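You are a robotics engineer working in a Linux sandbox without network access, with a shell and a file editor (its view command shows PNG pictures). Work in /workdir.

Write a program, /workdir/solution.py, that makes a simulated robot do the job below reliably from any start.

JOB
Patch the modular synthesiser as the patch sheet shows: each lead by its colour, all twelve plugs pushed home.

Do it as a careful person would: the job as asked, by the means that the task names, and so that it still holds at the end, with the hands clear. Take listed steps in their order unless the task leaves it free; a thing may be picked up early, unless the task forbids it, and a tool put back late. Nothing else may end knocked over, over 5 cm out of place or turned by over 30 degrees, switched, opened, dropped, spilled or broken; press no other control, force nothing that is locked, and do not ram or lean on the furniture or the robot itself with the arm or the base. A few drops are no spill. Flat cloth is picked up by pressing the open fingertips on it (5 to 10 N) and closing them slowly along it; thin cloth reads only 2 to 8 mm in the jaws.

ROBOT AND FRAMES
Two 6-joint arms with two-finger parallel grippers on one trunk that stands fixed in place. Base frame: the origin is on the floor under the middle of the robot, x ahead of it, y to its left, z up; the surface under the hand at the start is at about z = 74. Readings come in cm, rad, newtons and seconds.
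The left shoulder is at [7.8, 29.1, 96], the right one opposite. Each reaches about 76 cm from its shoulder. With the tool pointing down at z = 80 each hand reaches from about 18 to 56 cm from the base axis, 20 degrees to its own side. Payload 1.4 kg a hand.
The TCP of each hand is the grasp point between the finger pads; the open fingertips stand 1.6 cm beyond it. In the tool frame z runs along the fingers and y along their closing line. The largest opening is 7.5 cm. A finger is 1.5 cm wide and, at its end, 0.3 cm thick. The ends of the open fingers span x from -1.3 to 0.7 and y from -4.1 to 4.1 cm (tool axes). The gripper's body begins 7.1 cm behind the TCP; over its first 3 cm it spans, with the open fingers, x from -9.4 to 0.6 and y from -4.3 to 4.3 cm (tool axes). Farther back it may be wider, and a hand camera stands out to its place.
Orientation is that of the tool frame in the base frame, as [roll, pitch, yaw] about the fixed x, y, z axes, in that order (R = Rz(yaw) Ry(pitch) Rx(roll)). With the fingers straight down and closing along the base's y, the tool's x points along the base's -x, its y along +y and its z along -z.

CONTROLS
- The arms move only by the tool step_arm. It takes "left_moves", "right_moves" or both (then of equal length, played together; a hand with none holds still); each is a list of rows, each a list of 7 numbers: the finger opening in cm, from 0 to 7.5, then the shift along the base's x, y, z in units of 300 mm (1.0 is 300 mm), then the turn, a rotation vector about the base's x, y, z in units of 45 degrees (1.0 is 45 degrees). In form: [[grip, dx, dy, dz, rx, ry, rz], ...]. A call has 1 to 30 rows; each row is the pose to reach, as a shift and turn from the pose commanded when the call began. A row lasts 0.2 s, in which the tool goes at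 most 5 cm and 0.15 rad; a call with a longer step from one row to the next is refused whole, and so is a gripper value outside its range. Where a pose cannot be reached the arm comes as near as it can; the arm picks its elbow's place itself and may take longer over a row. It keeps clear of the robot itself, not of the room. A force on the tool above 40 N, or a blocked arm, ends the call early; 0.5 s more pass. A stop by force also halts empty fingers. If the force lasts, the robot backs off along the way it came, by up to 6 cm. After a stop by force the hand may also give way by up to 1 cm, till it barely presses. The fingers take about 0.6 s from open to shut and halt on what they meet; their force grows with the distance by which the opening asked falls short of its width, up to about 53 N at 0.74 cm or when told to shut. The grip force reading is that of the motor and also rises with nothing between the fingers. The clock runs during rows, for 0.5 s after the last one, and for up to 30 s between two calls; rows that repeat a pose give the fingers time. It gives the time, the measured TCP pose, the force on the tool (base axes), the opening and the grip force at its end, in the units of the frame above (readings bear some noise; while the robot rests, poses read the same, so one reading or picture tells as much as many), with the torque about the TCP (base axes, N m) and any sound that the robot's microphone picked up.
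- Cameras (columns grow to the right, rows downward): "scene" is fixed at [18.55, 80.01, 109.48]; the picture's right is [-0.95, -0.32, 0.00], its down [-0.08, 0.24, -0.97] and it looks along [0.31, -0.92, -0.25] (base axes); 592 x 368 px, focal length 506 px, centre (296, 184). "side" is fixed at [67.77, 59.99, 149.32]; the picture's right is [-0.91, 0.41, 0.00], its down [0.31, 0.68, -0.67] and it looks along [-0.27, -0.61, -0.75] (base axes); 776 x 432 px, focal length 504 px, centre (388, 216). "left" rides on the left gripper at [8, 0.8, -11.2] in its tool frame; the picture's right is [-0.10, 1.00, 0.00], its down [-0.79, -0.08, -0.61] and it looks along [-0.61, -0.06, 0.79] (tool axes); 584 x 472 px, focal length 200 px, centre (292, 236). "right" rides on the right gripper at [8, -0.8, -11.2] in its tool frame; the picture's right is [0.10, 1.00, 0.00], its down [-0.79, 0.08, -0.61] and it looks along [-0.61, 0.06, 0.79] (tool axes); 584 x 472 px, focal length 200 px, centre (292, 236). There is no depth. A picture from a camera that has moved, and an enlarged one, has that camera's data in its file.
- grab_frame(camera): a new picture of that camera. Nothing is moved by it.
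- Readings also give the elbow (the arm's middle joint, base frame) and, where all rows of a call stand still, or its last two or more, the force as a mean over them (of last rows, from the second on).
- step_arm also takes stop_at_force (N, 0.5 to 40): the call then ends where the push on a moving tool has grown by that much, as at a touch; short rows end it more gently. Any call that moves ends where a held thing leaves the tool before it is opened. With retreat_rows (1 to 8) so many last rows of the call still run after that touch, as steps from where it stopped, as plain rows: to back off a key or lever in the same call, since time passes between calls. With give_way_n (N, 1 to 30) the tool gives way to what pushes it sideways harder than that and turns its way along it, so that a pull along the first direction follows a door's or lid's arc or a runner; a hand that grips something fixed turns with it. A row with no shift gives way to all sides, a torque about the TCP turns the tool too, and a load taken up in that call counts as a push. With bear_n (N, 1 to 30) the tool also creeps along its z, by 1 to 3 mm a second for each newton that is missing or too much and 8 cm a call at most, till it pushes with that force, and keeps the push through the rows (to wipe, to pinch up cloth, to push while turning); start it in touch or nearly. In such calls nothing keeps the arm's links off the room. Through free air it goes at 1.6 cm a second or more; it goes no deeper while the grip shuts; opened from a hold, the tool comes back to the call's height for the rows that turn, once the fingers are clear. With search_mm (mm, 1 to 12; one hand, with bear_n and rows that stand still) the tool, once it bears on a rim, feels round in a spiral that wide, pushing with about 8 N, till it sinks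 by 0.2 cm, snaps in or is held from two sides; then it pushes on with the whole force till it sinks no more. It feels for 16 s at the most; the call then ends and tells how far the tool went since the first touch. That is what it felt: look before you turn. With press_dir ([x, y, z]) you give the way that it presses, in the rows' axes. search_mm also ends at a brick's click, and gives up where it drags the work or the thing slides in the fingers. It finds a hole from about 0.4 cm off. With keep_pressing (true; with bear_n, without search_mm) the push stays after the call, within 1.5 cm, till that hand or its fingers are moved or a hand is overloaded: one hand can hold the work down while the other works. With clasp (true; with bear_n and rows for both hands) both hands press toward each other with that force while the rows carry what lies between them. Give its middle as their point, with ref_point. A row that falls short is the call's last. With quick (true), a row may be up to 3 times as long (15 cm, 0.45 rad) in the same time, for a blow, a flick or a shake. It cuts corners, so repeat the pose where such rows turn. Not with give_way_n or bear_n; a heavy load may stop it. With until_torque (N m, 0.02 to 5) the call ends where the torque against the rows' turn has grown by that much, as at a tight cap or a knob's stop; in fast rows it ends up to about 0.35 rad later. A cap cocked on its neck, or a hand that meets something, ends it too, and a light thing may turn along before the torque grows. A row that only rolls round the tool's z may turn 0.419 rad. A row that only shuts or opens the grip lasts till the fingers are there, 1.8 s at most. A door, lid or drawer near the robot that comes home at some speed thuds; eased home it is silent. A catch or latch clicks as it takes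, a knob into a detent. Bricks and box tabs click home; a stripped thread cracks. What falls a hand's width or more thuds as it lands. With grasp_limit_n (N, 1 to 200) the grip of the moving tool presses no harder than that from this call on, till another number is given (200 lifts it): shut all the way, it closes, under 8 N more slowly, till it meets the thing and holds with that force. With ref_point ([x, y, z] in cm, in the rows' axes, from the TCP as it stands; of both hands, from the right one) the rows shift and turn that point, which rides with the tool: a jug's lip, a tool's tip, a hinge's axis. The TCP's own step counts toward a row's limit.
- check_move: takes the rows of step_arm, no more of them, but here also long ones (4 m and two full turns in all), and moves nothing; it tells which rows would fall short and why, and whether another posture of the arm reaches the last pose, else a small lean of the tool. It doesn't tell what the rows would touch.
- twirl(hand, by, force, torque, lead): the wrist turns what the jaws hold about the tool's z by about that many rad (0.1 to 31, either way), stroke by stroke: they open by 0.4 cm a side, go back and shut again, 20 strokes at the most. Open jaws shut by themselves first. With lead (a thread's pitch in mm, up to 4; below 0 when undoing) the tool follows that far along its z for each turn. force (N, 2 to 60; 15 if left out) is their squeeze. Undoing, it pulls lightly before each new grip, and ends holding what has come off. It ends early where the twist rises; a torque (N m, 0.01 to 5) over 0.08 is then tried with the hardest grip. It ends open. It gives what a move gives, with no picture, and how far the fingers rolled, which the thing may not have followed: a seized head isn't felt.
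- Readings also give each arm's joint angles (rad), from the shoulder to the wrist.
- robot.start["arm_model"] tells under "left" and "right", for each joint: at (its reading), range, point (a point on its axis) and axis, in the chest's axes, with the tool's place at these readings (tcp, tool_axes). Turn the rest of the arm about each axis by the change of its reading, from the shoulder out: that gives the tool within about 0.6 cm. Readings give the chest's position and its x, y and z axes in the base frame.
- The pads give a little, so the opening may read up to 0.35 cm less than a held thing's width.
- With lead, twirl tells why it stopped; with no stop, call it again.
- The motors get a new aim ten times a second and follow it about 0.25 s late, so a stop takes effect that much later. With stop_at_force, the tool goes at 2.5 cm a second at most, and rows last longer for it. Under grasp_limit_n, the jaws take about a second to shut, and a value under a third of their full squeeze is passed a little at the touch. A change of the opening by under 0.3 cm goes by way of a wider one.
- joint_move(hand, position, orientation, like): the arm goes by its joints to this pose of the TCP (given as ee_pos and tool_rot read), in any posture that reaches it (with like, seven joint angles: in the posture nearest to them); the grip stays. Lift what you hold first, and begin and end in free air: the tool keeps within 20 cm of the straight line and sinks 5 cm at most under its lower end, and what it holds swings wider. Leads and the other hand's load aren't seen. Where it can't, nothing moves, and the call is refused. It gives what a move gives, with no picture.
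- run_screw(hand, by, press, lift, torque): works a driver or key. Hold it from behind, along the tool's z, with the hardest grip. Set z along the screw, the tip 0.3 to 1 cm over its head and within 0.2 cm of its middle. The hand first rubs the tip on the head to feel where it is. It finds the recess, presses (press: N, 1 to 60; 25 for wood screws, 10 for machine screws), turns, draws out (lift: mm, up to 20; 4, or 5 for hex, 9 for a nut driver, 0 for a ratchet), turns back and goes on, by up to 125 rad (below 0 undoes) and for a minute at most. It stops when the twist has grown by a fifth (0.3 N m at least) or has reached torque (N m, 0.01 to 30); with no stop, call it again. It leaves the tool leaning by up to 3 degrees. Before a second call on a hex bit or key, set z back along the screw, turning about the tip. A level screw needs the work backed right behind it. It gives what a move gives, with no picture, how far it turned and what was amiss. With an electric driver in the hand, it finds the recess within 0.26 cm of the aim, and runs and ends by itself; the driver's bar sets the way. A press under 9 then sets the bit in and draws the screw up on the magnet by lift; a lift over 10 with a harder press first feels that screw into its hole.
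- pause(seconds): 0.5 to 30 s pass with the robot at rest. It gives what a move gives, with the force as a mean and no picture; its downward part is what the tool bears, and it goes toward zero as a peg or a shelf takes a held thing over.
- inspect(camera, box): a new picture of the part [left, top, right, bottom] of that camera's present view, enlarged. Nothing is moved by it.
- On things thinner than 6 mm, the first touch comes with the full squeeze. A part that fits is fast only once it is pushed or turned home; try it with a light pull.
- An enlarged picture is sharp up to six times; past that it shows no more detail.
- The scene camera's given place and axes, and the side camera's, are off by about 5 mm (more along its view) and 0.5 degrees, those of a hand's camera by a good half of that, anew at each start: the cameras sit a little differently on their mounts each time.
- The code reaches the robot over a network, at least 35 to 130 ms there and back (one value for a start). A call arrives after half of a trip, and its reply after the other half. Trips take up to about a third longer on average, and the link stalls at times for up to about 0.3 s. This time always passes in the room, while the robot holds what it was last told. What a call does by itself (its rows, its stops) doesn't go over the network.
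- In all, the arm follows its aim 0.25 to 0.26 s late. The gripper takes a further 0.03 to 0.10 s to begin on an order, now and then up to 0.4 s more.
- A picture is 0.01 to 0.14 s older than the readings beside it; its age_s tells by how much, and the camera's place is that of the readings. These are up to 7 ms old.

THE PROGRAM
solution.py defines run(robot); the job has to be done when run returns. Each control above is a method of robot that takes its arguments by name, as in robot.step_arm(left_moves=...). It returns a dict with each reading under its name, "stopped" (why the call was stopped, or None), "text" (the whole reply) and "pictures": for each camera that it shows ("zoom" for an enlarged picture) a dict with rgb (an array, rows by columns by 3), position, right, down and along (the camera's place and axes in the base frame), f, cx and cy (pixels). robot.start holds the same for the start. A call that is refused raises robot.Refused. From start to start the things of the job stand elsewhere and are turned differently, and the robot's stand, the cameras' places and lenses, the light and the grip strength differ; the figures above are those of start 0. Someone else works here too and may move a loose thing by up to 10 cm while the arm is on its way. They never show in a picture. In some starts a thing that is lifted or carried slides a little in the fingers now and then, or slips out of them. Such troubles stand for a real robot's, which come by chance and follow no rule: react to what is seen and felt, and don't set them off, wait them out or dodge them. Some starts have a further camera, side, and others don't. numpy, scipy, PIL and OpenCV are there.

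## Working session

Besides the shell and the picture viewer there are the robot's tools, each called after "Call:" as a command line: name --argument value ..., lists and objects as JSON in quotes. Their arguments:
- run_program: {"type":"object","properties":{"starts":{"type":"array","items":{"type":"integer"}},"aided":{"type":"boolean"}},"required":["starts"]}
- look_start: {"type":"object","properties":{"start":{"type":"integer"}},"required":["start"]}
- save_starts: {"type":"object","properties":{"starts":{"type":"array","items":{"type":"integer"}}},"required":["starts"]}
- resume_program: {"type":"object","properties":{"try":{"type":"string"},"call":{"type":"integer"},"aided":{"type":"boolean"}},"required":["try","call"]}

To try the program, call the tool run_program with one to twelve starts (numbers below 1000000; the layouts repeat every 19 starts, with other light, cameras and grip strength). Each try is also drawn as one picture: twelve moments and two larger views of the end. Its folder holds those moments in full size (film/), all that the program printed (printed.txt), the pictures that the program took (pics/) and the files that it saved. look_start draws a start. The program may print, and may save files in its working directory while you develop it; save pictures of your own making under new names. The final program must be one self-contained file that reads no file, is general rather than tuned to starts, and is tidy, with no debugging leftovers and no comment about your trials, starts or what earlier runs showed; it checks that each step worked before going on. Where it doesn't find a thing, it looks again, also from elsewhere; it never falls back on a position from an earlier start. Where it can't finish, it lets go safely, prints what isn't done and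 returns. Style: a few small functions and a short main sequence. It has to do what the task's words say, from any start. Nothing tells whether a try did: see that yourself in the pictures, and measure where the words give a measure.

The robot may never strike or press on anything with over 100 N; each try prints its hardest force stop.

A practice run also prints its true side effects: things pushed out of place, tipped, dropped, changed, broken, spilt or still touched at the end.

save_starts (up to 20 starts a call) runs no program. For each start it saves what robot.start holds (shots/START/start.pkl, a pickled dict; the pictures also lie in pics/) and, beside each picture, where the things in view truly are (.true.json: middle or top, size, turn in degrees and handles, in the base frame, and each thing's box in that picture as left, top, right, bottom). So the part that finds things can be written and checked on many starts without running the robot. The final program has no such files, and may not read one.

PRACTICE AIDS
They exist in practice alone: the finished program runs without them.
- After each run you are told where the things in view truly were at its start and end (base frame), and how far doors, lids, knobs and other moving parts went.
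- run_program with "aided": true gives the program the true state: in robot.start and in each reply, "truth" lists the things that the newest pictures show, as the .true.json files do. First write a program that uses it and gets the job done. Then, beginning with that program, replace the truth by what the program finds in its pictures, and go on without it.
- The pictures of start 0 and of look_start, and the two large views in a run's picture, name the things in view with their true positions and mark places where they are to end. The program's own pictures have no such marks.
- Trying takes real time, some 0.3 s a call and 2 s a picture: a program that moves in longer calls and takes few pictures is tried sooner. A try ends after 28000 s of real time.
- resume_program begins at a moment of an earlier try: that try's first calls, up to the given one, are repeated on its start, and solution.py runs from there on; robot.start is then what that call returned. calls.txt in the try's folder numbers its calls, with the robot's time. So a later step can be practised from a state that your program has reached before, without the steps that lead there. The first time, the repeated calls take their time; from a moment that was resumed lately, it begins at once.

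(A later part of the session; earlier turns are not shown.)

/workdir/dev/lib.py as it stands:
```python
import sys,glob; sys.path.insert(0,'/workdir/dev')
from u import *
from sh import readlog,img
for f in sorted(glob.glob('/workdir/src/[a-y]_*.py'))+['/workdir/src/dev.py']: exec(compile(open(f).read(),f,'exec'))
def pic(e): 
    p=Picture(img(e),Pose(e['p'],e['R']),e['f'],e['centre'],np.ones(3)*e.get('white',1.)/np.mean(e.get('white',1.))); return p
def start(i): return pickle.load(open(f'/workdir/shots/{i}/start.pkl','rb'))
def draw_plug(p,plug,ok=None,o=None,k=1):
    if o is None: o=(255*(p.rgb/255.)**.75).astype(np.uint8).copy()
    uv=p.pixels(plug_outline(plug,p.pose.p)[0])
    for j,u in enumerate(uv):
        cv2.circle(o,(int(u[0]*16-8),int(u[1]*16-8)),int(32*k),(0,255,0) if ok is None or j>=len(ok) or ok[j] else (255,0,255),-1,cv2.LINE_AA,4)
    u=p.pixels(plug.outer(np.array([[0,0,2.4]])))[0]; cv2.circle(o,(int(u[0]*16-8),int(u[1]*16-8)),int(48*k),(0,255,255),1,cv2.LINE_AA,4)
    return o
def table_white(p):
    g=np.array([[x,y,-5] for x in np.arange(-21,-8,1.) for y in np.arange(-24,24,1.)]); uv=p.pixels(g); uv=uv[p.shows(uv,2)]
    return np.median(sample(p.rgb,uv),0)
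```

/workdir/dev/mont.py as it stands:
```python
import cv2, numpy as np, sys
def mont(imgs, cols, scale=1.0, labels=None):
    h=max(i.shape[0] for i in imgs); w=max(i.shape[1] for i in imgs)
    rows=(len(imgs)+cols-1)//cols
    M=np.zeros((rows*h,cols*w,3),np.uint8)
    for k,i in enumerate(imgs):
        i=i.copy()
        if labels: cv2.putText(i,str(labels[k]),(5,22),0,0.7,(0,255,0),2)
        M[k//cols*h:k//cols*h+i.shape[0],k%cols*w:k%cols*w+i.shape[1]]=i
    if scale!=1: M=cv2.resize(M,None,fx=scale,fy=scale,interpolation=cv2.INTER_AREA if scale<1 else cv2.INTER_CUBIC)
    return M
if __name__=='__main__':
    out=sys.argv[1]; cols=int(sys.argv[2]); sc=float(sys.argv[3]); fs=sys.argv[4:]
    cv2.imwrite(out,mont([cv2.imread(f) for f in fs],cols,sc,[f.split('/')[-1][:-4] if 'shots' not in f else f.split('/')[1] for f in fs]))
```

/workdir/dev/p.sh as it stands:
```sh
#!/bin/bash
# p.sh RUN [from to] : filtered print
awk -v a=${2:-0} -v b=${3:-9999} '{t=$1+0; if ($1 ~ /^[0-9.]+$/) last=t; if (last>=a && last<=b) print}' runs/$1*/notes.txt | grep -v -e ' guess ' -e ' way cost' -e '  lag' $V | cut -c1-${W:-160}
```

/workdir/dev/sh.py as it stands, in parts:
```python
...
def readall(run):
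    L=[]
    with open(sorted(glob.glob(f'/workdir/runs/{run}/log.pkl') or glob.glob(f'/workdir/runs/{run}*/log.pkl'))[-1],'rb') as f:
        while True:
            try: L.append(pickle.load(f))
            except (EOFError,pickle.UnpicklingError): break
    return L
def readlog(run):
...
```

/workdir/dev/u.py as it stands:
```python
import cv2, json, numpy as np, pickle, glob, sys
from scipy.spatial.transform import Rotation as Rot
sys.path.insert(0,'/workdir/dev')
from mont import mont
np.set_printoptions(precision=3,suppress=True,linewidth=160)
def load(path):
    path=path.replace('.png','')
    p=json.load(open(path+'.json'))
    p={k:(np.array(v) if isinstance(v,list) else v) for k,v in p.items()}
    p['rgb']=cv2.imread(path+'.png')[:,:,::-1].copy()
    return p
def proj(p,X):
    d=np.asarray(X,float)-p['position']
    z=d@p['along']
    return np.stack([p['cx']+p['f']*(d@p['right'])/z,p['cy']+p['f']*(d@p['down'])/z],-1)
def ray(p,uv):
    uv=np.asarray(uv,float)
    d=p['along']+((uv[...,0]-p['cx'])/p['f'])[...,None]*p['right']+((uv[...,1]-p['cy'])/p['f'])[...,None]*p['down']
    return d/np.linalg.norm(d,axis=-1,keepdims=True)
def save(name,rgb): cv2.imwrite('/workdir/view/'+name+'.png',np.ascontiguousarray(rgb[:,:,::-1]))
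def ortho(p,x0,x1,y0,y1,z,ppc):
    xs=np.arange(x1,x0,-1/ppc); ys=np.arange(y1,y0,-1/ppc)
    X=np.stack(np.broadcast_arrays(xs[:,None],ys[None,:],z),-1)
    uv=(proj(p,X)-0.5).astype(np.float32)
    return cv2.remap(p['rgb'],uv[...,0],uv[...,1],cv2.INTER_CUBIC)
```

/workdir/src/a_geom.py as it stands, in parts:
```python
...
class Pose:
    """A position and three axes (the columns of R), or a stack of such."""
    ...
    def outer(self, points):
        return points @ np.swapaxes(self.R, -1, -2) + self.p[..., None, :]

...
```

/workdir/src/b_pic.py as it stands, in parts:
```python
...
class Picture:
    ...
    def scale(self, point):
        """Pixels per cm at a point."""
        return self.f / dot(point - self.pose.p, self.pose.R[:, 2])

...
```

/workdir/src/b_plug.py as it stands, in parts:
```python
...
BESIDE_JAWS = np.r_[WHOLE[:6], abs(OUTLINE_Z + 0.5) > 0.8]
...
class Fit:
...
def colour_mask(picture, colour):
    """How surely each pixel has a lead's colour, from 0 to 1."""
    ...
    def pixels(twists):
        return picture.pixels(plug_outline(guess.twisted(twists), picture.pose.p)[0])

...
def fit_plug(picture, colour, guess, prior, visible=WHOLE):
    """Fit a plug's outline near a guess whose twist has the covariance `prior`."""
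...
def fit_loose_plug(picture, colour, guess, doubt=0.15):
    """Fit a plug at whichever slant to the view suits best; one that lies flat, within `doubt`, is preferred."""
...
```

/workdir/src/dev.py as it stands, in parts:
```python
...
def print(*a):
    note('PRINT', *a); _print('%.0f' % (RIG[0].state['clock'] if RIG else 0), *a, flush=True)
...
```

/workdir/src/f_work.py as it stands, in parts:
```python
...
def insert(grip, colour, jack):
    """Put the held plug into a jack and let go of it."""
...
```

View /workdir/view/b.png

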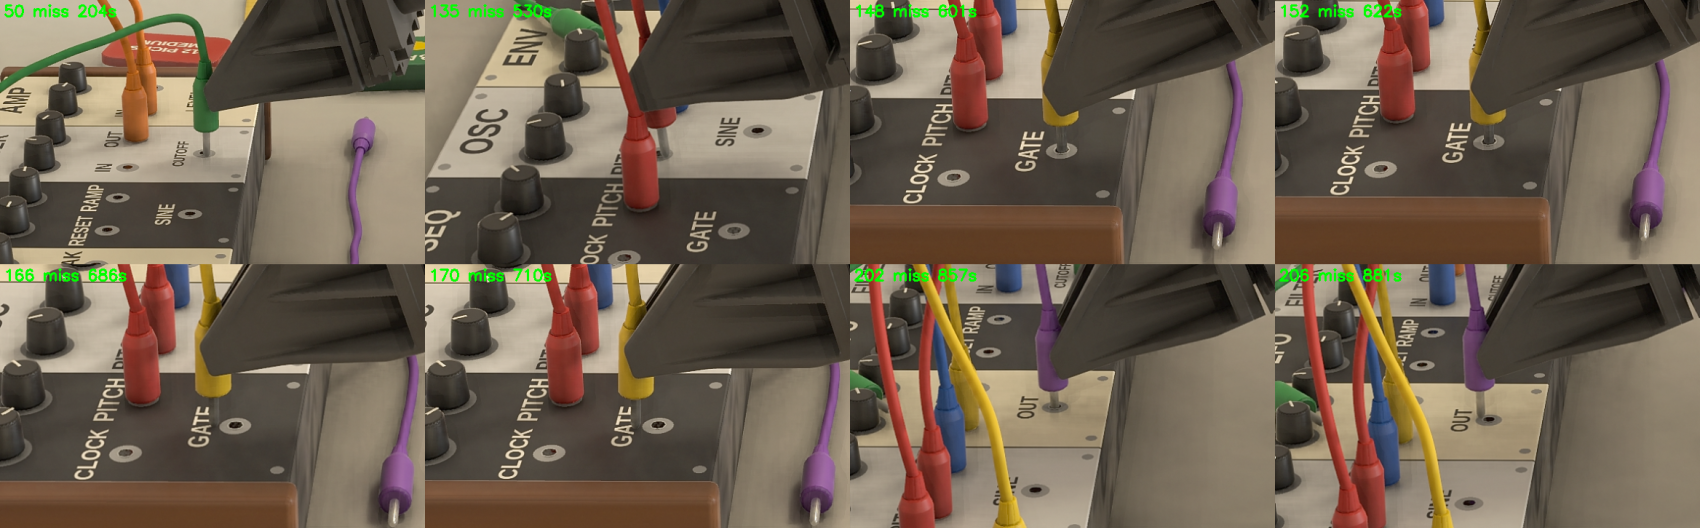

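View /workdir/view/c.png

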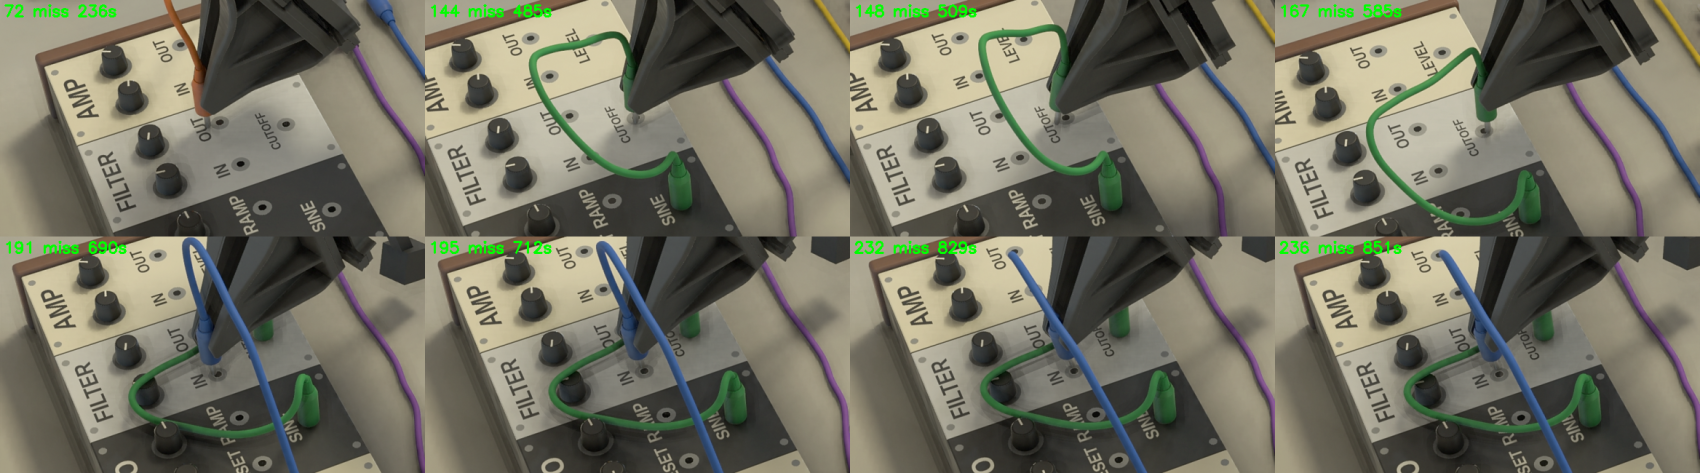

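View /workdir/view/a.png

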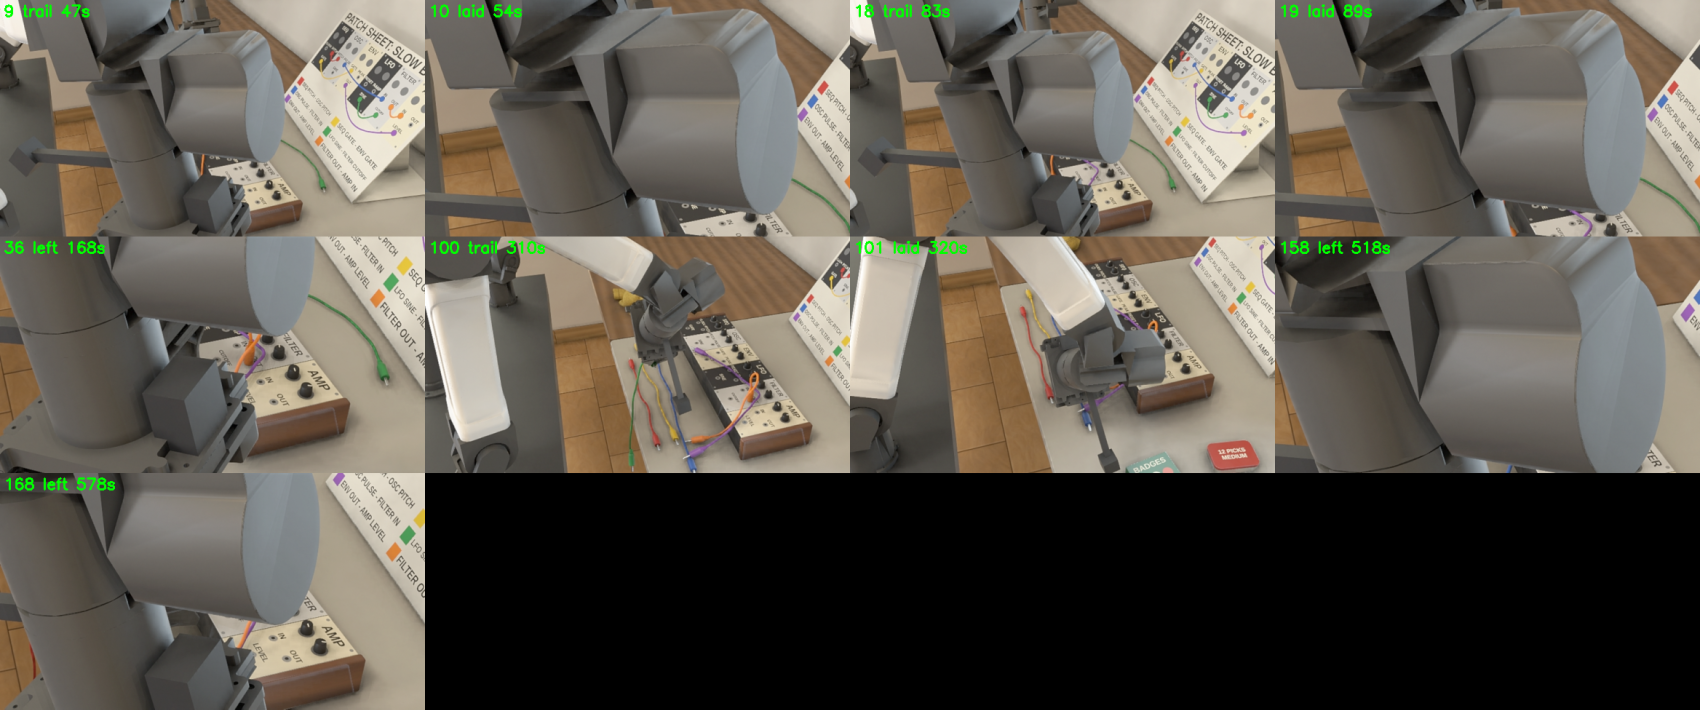

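```bash
cd /workdir && bash dev/p.sh 013_start5 170 200 | cut -c1-130; bash dev/p.sh 013_start5 520 590 | grep ' pic '; python3 dev/sh.py 013_start5 37-41 159 161 162 164 165 169 170; python3 - <<'EOF'
import sys; sys.path.insert(0,'dev')
from sh import *
for e in readall('013_start5'):
    if e.get('kind')=='move' and 536<e['clock']<580: print('%.1f'%e['clock'],e['n'],np.round(e['q'],2),e['F'],e['width'])
EOF
```

```text
 172.1   rest [   2.61   40.41 -141.8   105.06   39.55  -36.48]
 172.9   rest [   2.75   37.07 -134.59   99.04   38.96  -37.41]
 173.8 pic 37 left  real 456
 173.8 panel 284 498 166 236 doubt 1.2 [ 0.49 -0.08 -0.21] [-0.32 -0.27 -0.03]
 173.8 pic 38 left  real 459
 173.8   fit orange 4.2 24.1 [-11.93 -15.23  -3.89] [-0.79  0.23 -0.56]
 173.8    starts 23(-0.56,-3.9) 15(0.46,-4.1) 23(0.06,-3.9) 26(-0.48,-4.1) 19(-0.60,-3.8) 27(-0.00,-4.4)
 173.8   best orange 5.9 22.7 [-11.95 -15.34  -4.37] [-0.9   0.43 -0.  ]
 173.8 found orange [-11.95 -15.34  -4.37] [-0.9   0.43 -0.  ]
 173.8   choice 4.2 l phi122 tilt0 skew0 e0.61 aside-0.01 gap1.85 fault0.00 m4.8 None [-11.95 -15.34  -4.37]
 173.8   choice 3.0 r phi98 tilt0 skew0 e0.61 aside0.01 gap1.16 fault0.00 m4.8 None [-11.95 -15.34  -4.37]
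 178.7   rest [ -7.44  12.65  37.29 -58.21  41.23  -9.64]
 179.5   rest [ -7.28  12.9   36.84 -58.04  41.15  -9.5 ]
 180.3 pic 39 left  real 464
 180.3 panel 112 292 99 168 doubt 1.6 [0.18 0.38 0.3 ] [ 0.31  0.08 -0.22]
 180.3 pic 40 left  real 465
 180.3   fit orange 2.9 16.7 [-10.86 -16.    -5.24] [ 0.04 -0.2  -0.98]
 180.3    starts 14(-0.98,-5.2) 16(-0.29,-5.7) 16(-0.44,-5.7) 8(-0.94,-5.8) 11(-0.98,-5.3) 17(0.00,-4.4)
 180.3   best orange 5.1 12.8 [-11.69 -15.45  -4.4 ] [-0.9   0.44  0.  ]
 180.3 PRINT orange: the orange plug isn't where it was seen
 180.3 pic 41 side trouble real 467
 180.3 pic 42 scene  real 472
 180.3 panel 78 408 60 199 doubt 6.7 [-1.5   1.93  5.09] [-4.6   1.38 -2.34]
 180.3 pic 43 scene  real 474
 180.3 panel 373 504 196 236 doubt 6.2 [-0.47 -0.15 -0.49] [0.21 2.51 0.06]
 180.3 ===== orange 1
 180.3 survey left [-14.39  -3.27  25.17] ['10.4', '10.3'] [-13.65  -3.91  26.92]
 187.9   rest [  5.29 -26.22  42.37 -20.99 -16.21  -4.48]
 188.7   rest [  5.18 -26.9   43.99 -22.   -16.16  -4.59]
 189.5 pic 44 left  real 481
 189.5 panel 299 494 183 236 doubt 1.2 [ 0.32 -0.21 -0.13] [-0.28 -0.19 -0.01]
 189.5 pic 45 left  real 484
 189.5   fit orange 4.3 23.4 [-11.94 -15.32  -4.25] [-0.83  0.24 -0.51]
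 189.5    starts 22(-0.51,-4.3) 19(0.26,-4.2) 26(0.00,-4.2) 22(-0.42,-4.4) 24(-0.55,-4.1) 27(-0.00,-4.4)
 189.5   best orange 4.8 23.2 [-11.96 -15.35  -4.38] [-0.9   0.44 -0.  ]
 189.5 found orange [-11.96 -15.35  -4.38] [-0.9   0.44 -0.  ]
 189.5   choice 4.2 l phi115 tilt0 skew0 e0.61 aside-0.01 gap1.99 fault0.00 m4.8 None [-11.96 -15.35  -4.38]
 189.5   choice 2.9 r phi113 tilt0 skew0 e0.60 aside0.01 gap2.03 fault0.00 m4.7 None [-11.96 -15.35  -4.38]
 194.4   rest [-0.59 27.08 -8.56  0.26  0.01  9.26]
 195.3   rest [-0.59 27.08 -8.56  0.26  0.01  9.26]
 196.1 pic 46 left  real 491
 196.1 panel 141 290 100 167 doubt 1.3 [0.1  0.09 0.3 ] [ 0.21  0.11 -0.24]
 196.1 pic 47 left  real 492
 196.1   fit orange 2.0 13.9 [ -9.98 -16.49  -6.39] [-0.68  0.18 -0.71]
 196.1    starts 11(-0.71,-6.4) 11(-0.01,-5.6) 15(-0.37,-5.5) 12(-0.87,-5.6) 12(-0.97,-5.6) 12(0.00,-4.4)
 196.1   best orange 1.7 17.7 [-10.82 -15.96  -5.45] [-0.87  0.32 -0.37]
 196.1 PRINT orange: the orange plug isn't where it was seen
 196.1 pic 48 side trouble real 494
 196.1 pic 49 scene  real 497
 196.1 panel 69 408 56 199 doubt 6.7 [-1.91  2.97  2.91] [-1.29  0.27 -3.39]
 196.1 pic 50 scene  real 500
 196.1 panel 34 420 19 236 doubt 6.7 [-0.65 -0.72 -0.41] [-0.33  2.38 -0.17]
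 196.1 pic 51 scene  real 502
 196.1 panel 65 414 13 229 doubt 7.4 [-0.82 -0.47  1.39] [-1.96 -0.61 -3.82]
 196.1 pic 52 side  real 507
 196.1 panel 20 504 3 236 doubt 8.2 [1.1  0.77 2.15] [ 3.65 -7.08 -0.36]
 196.1 pic 53 side  real 510
 196.1 panel 11 504 10 236 doubt 8.0 [ 0.95 -0.59 -0.19] [-0.37  0.49 -3.12]
 196.1 pic 54 side  real 513
 196.1 panel 12 504 6 236 doubt 7.6 [ 0.24  1.59 -1.08] [0.33 3.17 2.55]
 196.1 ===== orange 1
 196.1 survey left [-17.81   4.99  24.59] ['10.6', '10.5'] [-19.15   7.29  26.09]
 526.5 pic 159 left  real 1257
 526.5 pic 160 left  real 1260
 536.8 pic 161 left  real 1282
 536.8 pic 162 left  real 1285
 544.2 pic 163 side took real 1309
 551.4 pic 164 left  real 1334
 551.4 pic 165 left  real 1337
 554.4 pic 166 scene  real 1347
 562.4 pic 167 scene miss real 1372
 577.7 pic 168 side left real 1422
 586.4 pic 169 left  real 1446
536.8 1 [-0.86  0.92  1.36  0.45 -0.29 -1.7 ] [-1.4, 2.6, 0.6] 2.15
539.4 4 [-0.86  1.    1.3   0.43 -0.29 -1.73] [-1.9, 1.3, 1.6] 2.15
540.2 1 [-0.86  1.    1.28  0.45 -0.27 -1.73] [-2.3, 2.5, 0.3] 2.15
541.5 3 [-0.87  1.04  1.26  0.41 -0.29 -1.74] [-1.4, 2.2, 4.1] 2.15
542.3 1 [-0.87  1.04  1.26  0.41 -0.28 -1.74] [0.4, -0.1, 5.1] 2.18
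543.1 1 [-0.86  1.04  1.26  0.41 -0.28 -1.74] [-0.9, -0.3, 1.7] 2.18
544.2 1 [-0.86  1.04  1.26  0.42 -0.28 -1.74] [-1.4, 0.7, 2.3] 1.03
545.6 3 [-0.86  0.94  1.33  0.47 -0.28 -1.72] [1.8, -1.6, -0.9] 1.03
549.7 17 [-0.96  0.86  1.47 -0.24  0.89 -0.45] [-1.8, 1.9, -0.3] 1.03
550.5 1 [-0.96  0.86  1.47 -0.24  0.89 -0.45] [-1.5, 2.0, -0.5] 1.03
551.4 1 [-0.96  0.86  1.47 -0.24  0.89 -0.45] [-1.0, 1.8, 0.1] 1.03
553.6 4 [-0.98  0.94  1.54 -0.47  0.93 -0.4 ] [-0.4, -0.5, -0.2] 1.03
554.4 1 [-0.97  0.94  1.54 -0.48  0.93 -0.39] [0.8, -1.7, -1.0] 1.03
556.0 3 [-0.97  0.95  1.54 -0.49  0.92 -0.39] [0.1, -0.3, 1.9] 1.03
556.8 1 [-0.97  0.95  1.54 -0.52  0.92 -0.38] [0.1, -0.3, -0.2] 1.03
557.7 1 [-0.97  0.95  1.54 -0.49  0.92 -0.4 ] [0.0, 0.1, -0.8] 1.03
558.7 1 [-0.97  0.95  1.54 -0.49  0.92 -0.39] [0.9, -0.8, 0.2] 1.03
560.3 5 [-0.97  0.96  1.54 -0.5   0.92 -0.39] [-0.3, 0.8, 1.8] 1.03
562.4 7 [-0.98  0.97  1.53 -0.51  0.93 -0.4 ] [-0.7, 1.7, 7.1] 1.03
563.5 2 [-0.97  0.97  1.53 -0.5   0.93 -0.39] [-1.3, 1.9, 2.3] 1.03
569.8 28 [-0.97  0.97  1.54 -0.54  0.91 -0.4 ] [2.1, -0.8, 0.9] 1.03
571.9 7 [-0.97  0.98  1.52 -0.51  0.91 -0.4 ] [1.5, 0.6, 4.7] 1.03
574.4 7 [-0.97  1.    1.53 -0.54  0.92 -0.4 ] [0.2, 2.2, 2.8] 1.03
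575.2 1 [-0.97  1.    1.52 -0.53  0.92 -0.39] [-0.3, 0.1, 1.7] 1.03
576.2 1 [-0.97  1.    1.52 -0.51  0.91 -0.4 ] [-0.5, 2.3, 2.5] 2.21
577.7 4 [-1.09  0.9   1.69 -0.45  0.98 -0.5 ] [0.2, -0.1, -0.6] 2.21
```

View /workdir/view/a.png

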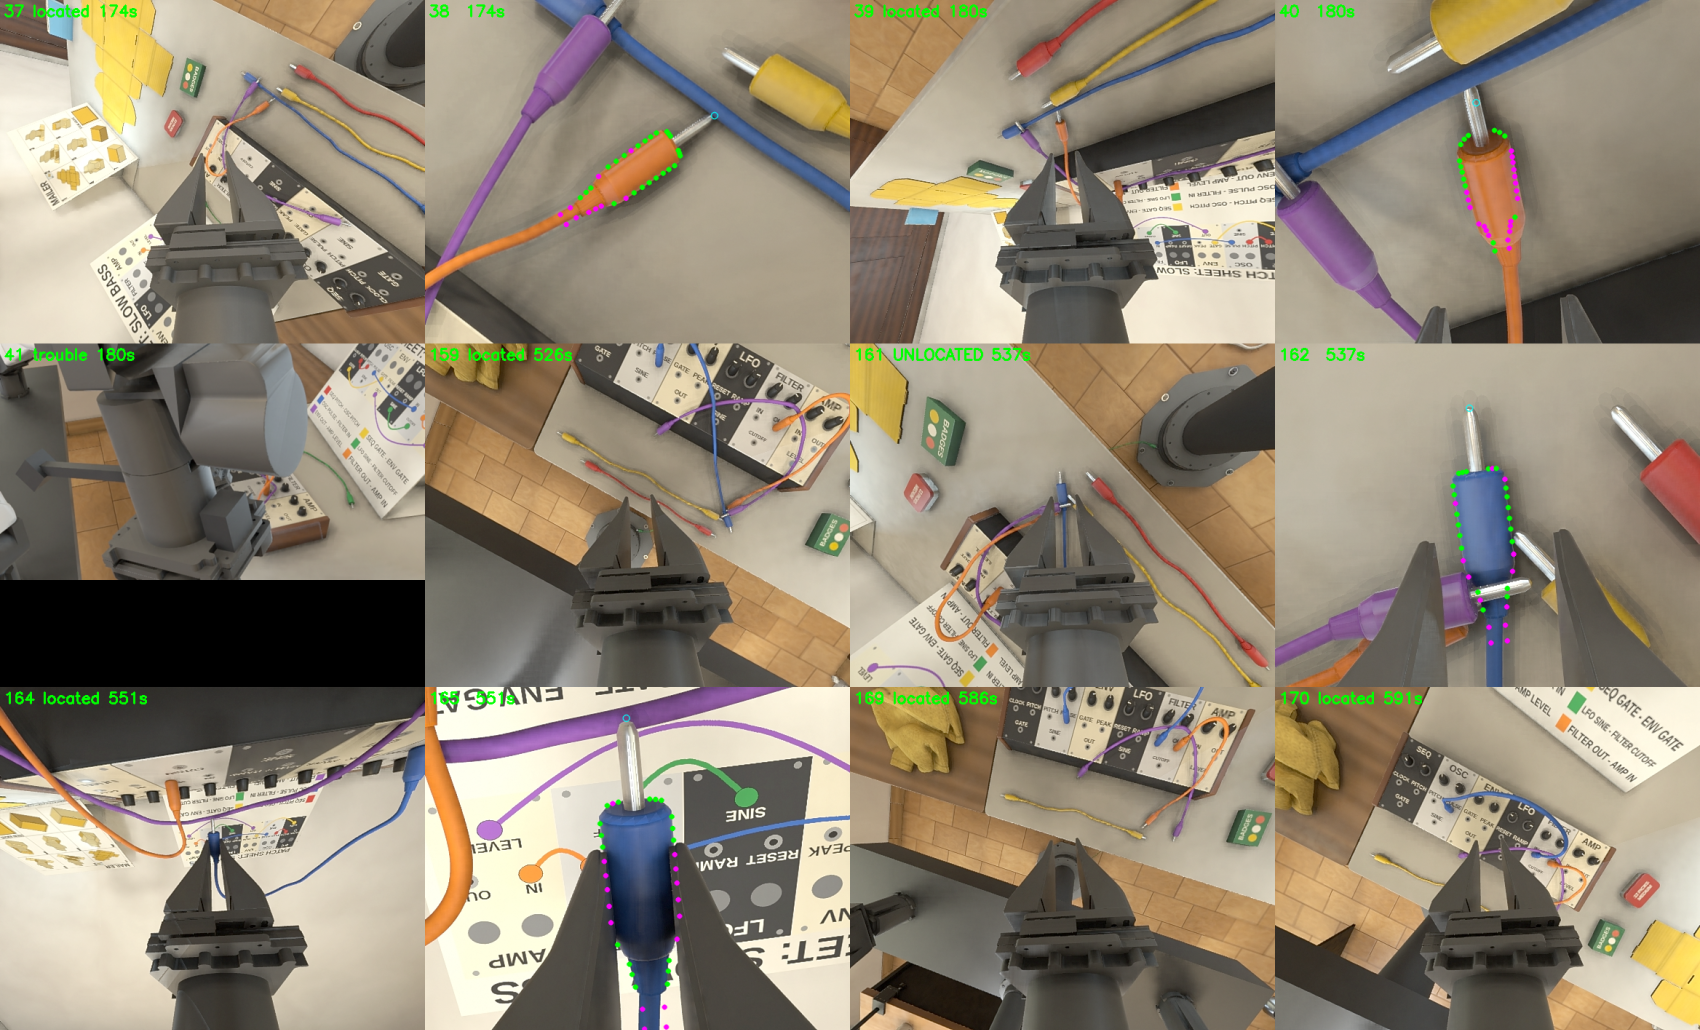

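```bash
cd /workdir && cat > dev/before.py <<'EOF'
#!/usr/bin/env python3
# before.py PATTERN N RUN... : montage of the N pictures logged before each note that matches
import sys,re; sys.path.insert(0,'/workdir/dev')
exec(open('/workdir/dev/lib.py').read())
pat,N=sys.argv[1],int(sys.argv[2]); ims=[];labs=[]
for run in sys.argv[3:]:
  for d in sorted(glob.glob(f'/workdir/runs/{run}') or glob.glob(f'/workdir/runs/{run}_*')):
    r=d.split('/')[-1]; L=None; last=0
    for line in open(d+'/notes.txt'):
        m=re.search(r' pic (\d+) ',line)
        if m: last=int(m.group(1))
        if re.search(pat,line):
            L=L or readlog(r)
            for i in range(last-N+1,last+1):
                p=pic(L[i]); o=(255*(p.rgb/255.)**.75).astype(np.uint8).copy()
                for f in L[i]['fits'][-1:]: draw_plug(p,Pose(*f['plug']),f['ok'],o,1.5)
                o=cv2.resize(o,None,fx=584/o.shape[1],fy=584/o.shape[1],interpolation=cv2.INTER_AREA)
                ims.append(o); labs.append(f"{r[9:]}:{i} {L[i]['clock']:.0f}s")
import os
a=int(os.environ.get('FROM',0)); ims,labs=ims[a:a+30],labs[a:a+30]
n=len(ims); cols=min(n,3 if n<=6 and N%2 else 4 if n<=12 else 6); print(n)
save('a',mont(ims,cols,min(1,1700/584/cols),labs))
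EOF
python3 dev/before.py "slipped|where it was" 1 013
```

```text
0 16
```

View /workdir/view/a.png

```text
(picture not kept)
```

```bash
cd /workdir && ls runs | tail -5 && bash dev/p.sh 013_start7 405 408 && bash dev/p.sh 013_start7 503 505 && bash dev/p.sh 013_start0 378 380 && cat dev/u.py dev/t32.py
```

```text
012_start9
013_start0
013_start3
013_start5
013_start7
 405.5   rest [ 20.58   6.5   26.63 -20.45 -30.07  21.75]
 406.3   rest [ 20.47   6.4   26.09 -19.76 -29.99  21.67]
 407.1 pic 104 left  real 878
 407.1 panel 154 331 71 148 doubt 2.6 [-0.25  0.07 -0.09] [-0.2  -0.22 -0.05]
 407.1 pic 105 left  real 880
 407.1   fit blue 1.2 12.6 [0.23 8.21 5.35] [ 0.  0. -1.]
 407.1 PRINT blue: the blue plug has slipped in the jaws
 407.1 pic 106 side trouble real 882
 407.1 place [-2.3 18.   0.6] [0. 1. 0.] 3.0
 504.6 pic 128 left  real 1050
 504.6 panel 122 504 116 236 doubt 1.4 [ 0.25 -0.21  0.19] [-0.07 -0.02  0.03]
 504.6 UNLOCATED
 504.6 pic 129 left  real 1052
 504.6   fit blue 2.4 20.6 [-15.33  -9.38  -4.52] [-0.43 -0.9  -0.07]
 504.6    starts 20(-0.07,-4.5) 15(0.24,-4.4) 23(-0.05,-4.5) 23(-0.27,-4.6) 18(-0.64,-4.2) 25(-0.00,-4.4)
 504.6   best blue 1.0 21.3 [-15.34  -9.37  -4.41] [-0.44 -0.9  -0.  ]
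 504.6 PRINT blue: the blue plug isn't where it was seen
 504.6 pic 130 side trouble real 1054
 504.6 pic 131 scene  real 1057
 504.6 panel 55 420 12 236 doubt 8.0 [-0.97  0.81 -1.56] [ 2.9   0.69 -1.54]
 504.6 pic 132 scene  real 1059
 504.6 panel 60 416 15 212 doubt 7.8 [-0.87  1.26 -2.83] [ 0.35 -4.51 -3.92]
 504.6 pic 133 scene  real 1061
 504.6 panel 281 504 145 236 doubt 6.6 [0.61 0.4  0.15] [-0.15 -2.18  0.23]
 504.6 ===== blue 1
 504.6 survey left [-14.41  -1.54  25.95] ['9.9', '6.0'] [-16.68  -4.54  25.89]
 379.3 pic 109 left  real 753
 379.3 panel 212 400 104 208 doubt 1.9 [-0.01 -0.21 -0.56] [-0.    0.12 -0.31]
 379.3 pic 110 left  real 756
 379.3   fit green 1.2 9.4 [ -3.15 -10.14   4.93] [-0.01  0.01 -1.  ]
 379.3 PRINT green: the green plug has slipped in the jaws
 379.3 pic 111 side trouble real 758
 379.3 place [-2.3 12.   0.6] [0.26 0.97 0.  ] 2.7
import cv2, json, numpy as np, pickle, glob, sys
from scipy.spatial.transform import Rotation as Rot
sys.path.insert(0,'/workdir/dev')
from mont import mont
np.set_printoptions(precision=3,suppress=True,linewidth=160)
def load(path):
    path=path.replace('.png','')
    p=json.load(open(path+'.json'))
    p={k:(np.array(v) if isinstance(v,list) else v) for k,v in p.items()}
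    p['rgb']=cv2.imread(path+'.png')[:,:,::-1].copy()
    return p
def proj(p,X):
    d=np.asarray(X,float)-p['position']
    z=d@p['along']
    return np.stack([p['cx']+p['f']*(d@p['right'])/z,p['cy']+p['f']*(d@p['down'])/z],-1)
def ray(p,uv):
    uv=np.asarray(uv,float)
    d=p['along']+((uv[...,0]-p['cx'])/p['f'])[...,None]*p['right']+((uv[...,1]-p['cy'])/p['f'])[...,None]*p['down']
    return d/np.linalg.norm(d,axis=-1,keepdims=True)
def save(name,rgb): cv2.imwrite('/workdir/view/'+name+'.png',np.ascontiguousarray(rgb[:,:,::-1]))
def ortho(p,x0,x1,y0,y1,z,ppc):
    xs=np.arange(x1,x0,-1/ppc); ys=np.arange(y1,y0,-1/ppc)
    X=np.stack(np.broadcast_arrays(xs[:,None],ys[None,:],z),-1)
    uv=(proj(p,X)-0.5).astype(np.float32)
    return cv2.remap(p['rgb'],uv[...,0],uv[...,1],cv2.INTER_CUBIC)
# run the loose-plug detector over logged zooms
exec(open('/workdir/dev/lib.py').read())
import time
V='-v' in sys.argv
if not V:
    def note(*a): pass
ims=[];lab=[]
for arg in [a for a in sys.argv[1:] if a!='-v']:
    run,*r=arg.split(':'); L=readlog(run)
    for i,e in enumerate(L):
        if e['cam'] in HANDS and e['f']>300 and e['fits'] and (not r or str(i) in r[0].split(',')):
            p=pic(e); c=e['fits'][0]['colour']; t=time.time(); o=(255*(p.rgb/255.)**.75).astype(np.uint8).copy(); s=''
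            for g in guess_plugs(p,c)[:2]:
                f=fit_loose_plug(p,c,g); draw_plug(p,f.plug,f.fitting>.4,o,2)
                s+=' %.2f/%.0f'%(g.score,f.fitting.sum())
                print(run,i,c,'%.2f %.1f %.1f'%(g.score,f.fitting[:6].sum(),f.fitting.sum()),f.plug.p,f.plug.R[:,2],'%.1fs'%(time.time()-t))
            ims.append(o); lab.append(f'{i}{s}')
n=len(ims); cols=2 if n<=4 else 3 if n<=6 else 4 if n<=12 else 5 if n<=20 else 6 if n<=30 else 8
save('a',mont(ims,cols,min(1,1700/584/cols),lab))
```

```bash
cd /workdir && bash dev/p.sh 013_start5 605 670 | cut -c1-130; grep -h SYNTH runs/013*/notes.txt
```

```text
 605.5   rest [ 17.5  -30.13   1.11  -0.33 -11.77   6.74]
 606.3   rest [ 17.5  -30.     1.33  -0.66 -11.77   6.74]
 607.1 pic 179 left  real 1499
 607.1 panel 314 486 180 218 doubt 1.2 [ 0.43 -0.06  0.11] [-0.03  0.03 -0.26]
 607.1 survey left [-1.28 -9.99 25.95] ['10.9', '11.0'] [-3.74 -5.03 24.49]
 610.1   rest [ 10.97  12.69  -8.9   16.32 -18.44   5.78]
 611.0   rest [  9.65  10.05  -4.53  11.4  -19.15   8.35]
 611.8 pic 180 left  real 1509
 611.8 panel 272 498 162 236 doubt 1.2 [ 0.05 -0.43 -0.33] [-0.09 -0.14 -0.06]
 611.8 pic 181 left  real 1512
 611.8 pic 182 left  real 1514
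 611.8 pic 183 left  real 1515
 611.8 PRINT red: no loose red plug is in view
 611.8 pic 184 side trouble real 1518
 611.8 pic 185 scene  real 1523
 611.8 panel 157 408 88 199 doubt 6.7 [-0.94  0.41  9.71] [-11.43   2.35  -0.88]
 611.8 SYNTH [51.07 20.57 79.  ] 0.894052593614157
 611.8 ===== red 0
 611.8 survey left [-11.28   0.2   25.04] ['8.8', '9.0'] [-14.63   3.26  24.87]
 622.5   rest [ 13.51 -13.6   -7.62   5.75 -10.24  -6.63]
 623.3   rest [ 13.51 -13.6   -7.62   5.75 -10.24  -6.63]
 624.2 pic 186 left  real 1541
 624.2 panel 149 504 136 236 doubt 1.2 [-0.07 -0.62  0.43] [-0.41  0.96  0.04]
 624.2 survey left [ 4.55 -0.38 26.51] ['10.1', '5.4'] [ 5.78  2.11 25.62]
 631.0   rest [ 14.71  12.57 -16.13   8.71   7.02  17.49]
 631.9   rest [ 14.71  12.57 -16.13   8.71   7.02  17.49]
 632.7 pic 187 left  real 1558
 632.7 panel 98 504 67 236 doubt 1.2 [-0.3  -0.02  0.33] [-0.28  1.05  0.22]
 632.7 UNLOCATED
 632.7 pic 188 scene  real 1565
 632.7 panel 69 408 52 199 doubt 6.7 [-2.01  3.55  0.63] [ 1.82  0.01 -3.76]
 632.7 pic 189 scene  real 1568
 632.7 panel 43 420 10 228 doubt 6.7 [-1.59  2.17 -0.9 ] [ 2.18  0.1  -1.79]
 632.7 pic 190 scene  real 1571
 632.7 panel 41 414 7 229 doubt 7.4 [-0.27  0.93  5.15] [ 2.33 -8.4  -1.87]
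 632.7 pic 191 side  real 1578
 632.7 panel 13 504 11 236 doubt 8.3 [-0.06  1.14 -2.05] [-0.85  4.21  3.98]
 632.7 pic 192 side  real 1582
 632.7 panel 20 504 6 236 doubt 8.0 [-0.04  0.21  1.77] [ 2.53 -3.39 -0.5 ]
 632.7 pic 193 side  real 1585
 632.7 panel 25 504 35 236 doubt 8.2 [-1.5  -0.42  2.64] [ 4.42 -3.94  1.27]
 632.7 survey left [ 3.64 -0.27 26.51] ['10.7', '8.5'] [-0.61  0.1  25.25]
 642.7 pic 194 left  real 1592
 642.7 panel 37 504 23 236 doubt 1.2 [0.54 0.31 2.51] [ 0.13 -0.26  0.79]
 642.7 UNLOCATED
 642.7 pic 195 scene  real 1598
 642.7 panel 77 408 56 199 doubt 6.7 [-2.43  2.49  3.45] [-1.98 -1.06 -4.56]
 642.7 pic 196 scene  real 1602
 642.7 panel 92 408 58 199 doubt 6.7 [-2.04  1.95  4.97] [-4.2  -0.36 -3.67]
 642.7 pic 197 scene  real 1605
 642.7 panel 24 414 9 229 doubt 7.4 [-0.17  1.3   2.53] [ 0.95 -4.01 -0.05]
 642.7 pic 198 side  real 1611
 642.7 panel 13 504 9 236 doubt 8.3 [ 1.01  0.45 -0.92] [0.14 0.44 1.45]
 642.7 pic 199 side  real 1615
 642.7 panel 18 504 9 236 doubt 8.0 [-0.01  0.23  1.63] [ 2.31 -3.15 -0.44]
 642.7 pic 200 side  real 1618
 642.7 panel 16 504 39 236 doubt 8.2 [ 0.96 -1.21  2.42] [-2.04 -5.38 -2.76]
 642.7 survey left [ 2.91 -0.19 26.51] ['11.5', '7.6'] [ 2.23  1.51 26.01]
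 651.9   rest [  9.99   9.68 -20.68  18.21 -15.95   9.54]
 652.8   rest [  9.99   9.78 -20.43  17.87 -15.95   9.54]
 653.6 pic 201 left  real 1630
 653.6 panel 46 504 22 236 doubt 1.2 [-0.49  0.01 -0.85] [-0.12  0.45  0.5 ]
 653.6 UNLOCATED
 653.6 pic 202 scene  real 1636
 653.6 panel 64 408 53 199 doubt 6.7 [-1.94  3.74  0.67] [ 1.84  0.24 -3.57]
 653.6 pic 203 scene  real 1640
 653.6 panel 38 420 13 236 doubt 6.7 [-1.49  2.12 -1.21] [ 2.44  0.5  -1.52]
 653.6 pic 204 scene  real 1644
 653.6 panel 42 414 10 229 doubt 7.4 [ 0.37 -0.31 -1.01] [ 0.62  0.11 -0.14]
 653.6 pic 205 side  real 1657
 653.6 panel 11 504 7 236 doubt 8.3 [ 0.62  0.76 -1.  ] [0.02 1.15 2.4 ]
 653.6 pic 206 side  real 1664
 653.6 panel 13 504 6 236 doubt 8.0 [-0.37 -0.14  1.35] [ 1.19 -2.34 -0.74]
 653.6 pic 207 side  real 1671
 653.6 panel 14 504 41 236 doubt 8.2 [-0.12 -0.67  2.58] [-2.17 -4.74 -0.99]
 653.6 PRINT red: the hand's camera doesn't show the panel
 653.6 pic 208 side trouble real 1677
 653.6 pic 209 scene  real 1683
 653.6 panel 69 408 59 199 doubt 6.7 [-1.3   4.02 -0.53] [ 3.12  3.71 -1.48]
 653.6 pic 210 scene  real 1688
 653.6 panel 36 420 17 236 doubt 6.7 [-0.64  0.59  0.54] [-0.26  2.41  0.34]
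 653.6 pic 211 scene  real 1692
 653.6 panel 42 414 8 229 doubt 7.4 [0.74 3.31 4.31] [ 0.73 -5.92  2.61]
 653.6 pic 212 side  real 1700
 653.6 panel 16 504 10 236 doubt 8.3 [ 0.26  0.12 -1.8 ] [-1.33  3.24  1.3 ]
 653.6 pic 213 side  real 1704
 653.6 panel 13 504 7 236 doubt 8.0 [-0.33 -0.39  1.32] [ 0.97 -2.29 -1.32]
 653.6 pic 214 side  real 1709
 653.6 panel 13 504 38 236 doubt 8.2 [ 0.48 -1.11  2.35] [-2.14 -4.76 -2.36]
 653.6 ===== red 0
 653.6 survey left [-15.28  -9.26  29.94] ['10.0', '10.1'] [-16.86  -8.1   31.35]
   4.6 SYNTH [53.97  7.49 79.  ] 0.5693768819835736
 154.8 SYNTH [54.1   8.42 79.  ] 0.6730487493551832
   5.4 SYNTH [50.27 -5.45 79.  ] 0.05129678817575024
   5.8 SYNTH [51.65 -1.65 79.  ] 0.5436171951048232
 401.8 SYNTH [51.38 19.57 79.  ] 0.5623194240878764
 434.7 SYNTH [51.65 -1.65 79.  ] 0.5365173933395302
 611.8 SYNTH [51.07 20.57 79.  ] 0.894052593614157
 719.2 SYNTH [50.29 22.56 79.  ] 2.245451193161458
 724.9 SYNTH [49.63 23.88 79.  ] 3.4611895644942807
 741.0 SYNTH [50.66 21.76 79.  ] 1.5226697535569491
 752.6 SYNTH [50.25 21.39 79.  ] 3.162703186293693
 768.1 SYNTH [50.42 22.29 79.  ] 1.9596937468212496
 787.1 SYNTH [49.71 23.69 79.  ] 3.311975774209849
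 821.6 SYNTH [50.6  21.94 79.  ] 1.6487999490656706
 857.3 SYNTH [49.78 23.55 79.  ] 3.2443091711102436
 862.0 SYNTH [50.09 23.04 79.  ] 2.5180360129812596
   5.9 SYNTH [43.59 41.66 79.  ] 41.86050749402871
 678.3 SYNTH [57.61 25.86 79.  ] 41.76415202093567
 687.2 SYNTH [43.57 41.76 79.  ] 41.85553676094689
```

```bash
cd /workdir && cat > dev/t40.py <<'EOF'
# refit logged in-hand pictures, and show them large
exec(open('/workdir/dev/lib.py').read())
def note(*a): pass
ims=[];lab=[]
for arg in sys.argv[1:]:
    run,r=arg.split(':'); L=readlog(run)
    for i in map(int,r.split(',')):
        e=L[i]; p=pic(e); f=e['fits'][0]; c=f['colour']
        held=e['opening']==0
        fit=fit_plug(p,c,Pose(*f['guess']),f['prior'],BESIDE_JAWS) if held else fit_loose_plug(p,c,Pose(*f['guess']))
        print(run,i,c,fit.fitting[:6],fit.fitting.sum(),fit.plug.p,fit.plug.R[:,2],'scale',p.scale(fit.plug.p))
        o=draw_plug(p,fit.plug,fit.fitting>.4,None,.7); m=colour_mask(p,c)
        u=p.pixels(fit.plug.outer(np.array([[0,0,.3]])))[0].astype(int); h=int(1.6*p.scale(fit.plug.p)); u=np.clip(u,h,p.size-h)
        cut=lambda a: cv2.resize(a[u[1]-h:u[1]+h,u[0]-h:u[0]+h],(400,400))
        ims+=[cut(o),cut(np.uint8(np.dstack([m]*3)*255))]; lab+=[f'{run[9:]}:{i}','']
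save('a',mont(ims,4,1,lab))
EOF
python3 dev/t40.py 013_start0:74,110 013_start7:105,129 013_start5:47 013_start3:78
```

```text
0 013_start0 74 orange [0.08 0.04 0.2  0.15 0.53 0.43] 7.46033999262929 [  0.23 -12.05   5.78] [ 0.01 -0.   -1.  ] scale 82.62004643875899
0 013_start0 110 green [0.01 0.01 0.07 0.06 0.52 0.51] 9.37819399772668 [ -3.15 -10.14   4.93] [-0.01  0.01 -1.  ] scale 80.96169065699092
0 013_start7 105 blue [0.16 0.07 0.09 0.45 0.1  0.74] 13.078106668754117 [0.23 8.21 5.35] [-0.  0. -1.] scale 78.56905644118635
0 013_start7 129 blue [0. 0. 0. 0. 0. 1.] 21.338533378598783 [-15.34  -9.37  -4.41] [-0.44 -0.9  -0.  ] scale 59.07536010143188
0 013_start5 47 orange [0.   0.   0.   1.   0.99 1.  ] 12.596219719947767 [-11.73 -15.41  -4.45] [-0.91  0.42  0.  ] scale 57.941258624058825
0 013_start3 78 green [0. 0. 0. 0. 0. 0.] 9.885401634220212 [5.02 2.87 0.6 ] [-0.67  0.74  0.  ] scale 60.44937246769045
```

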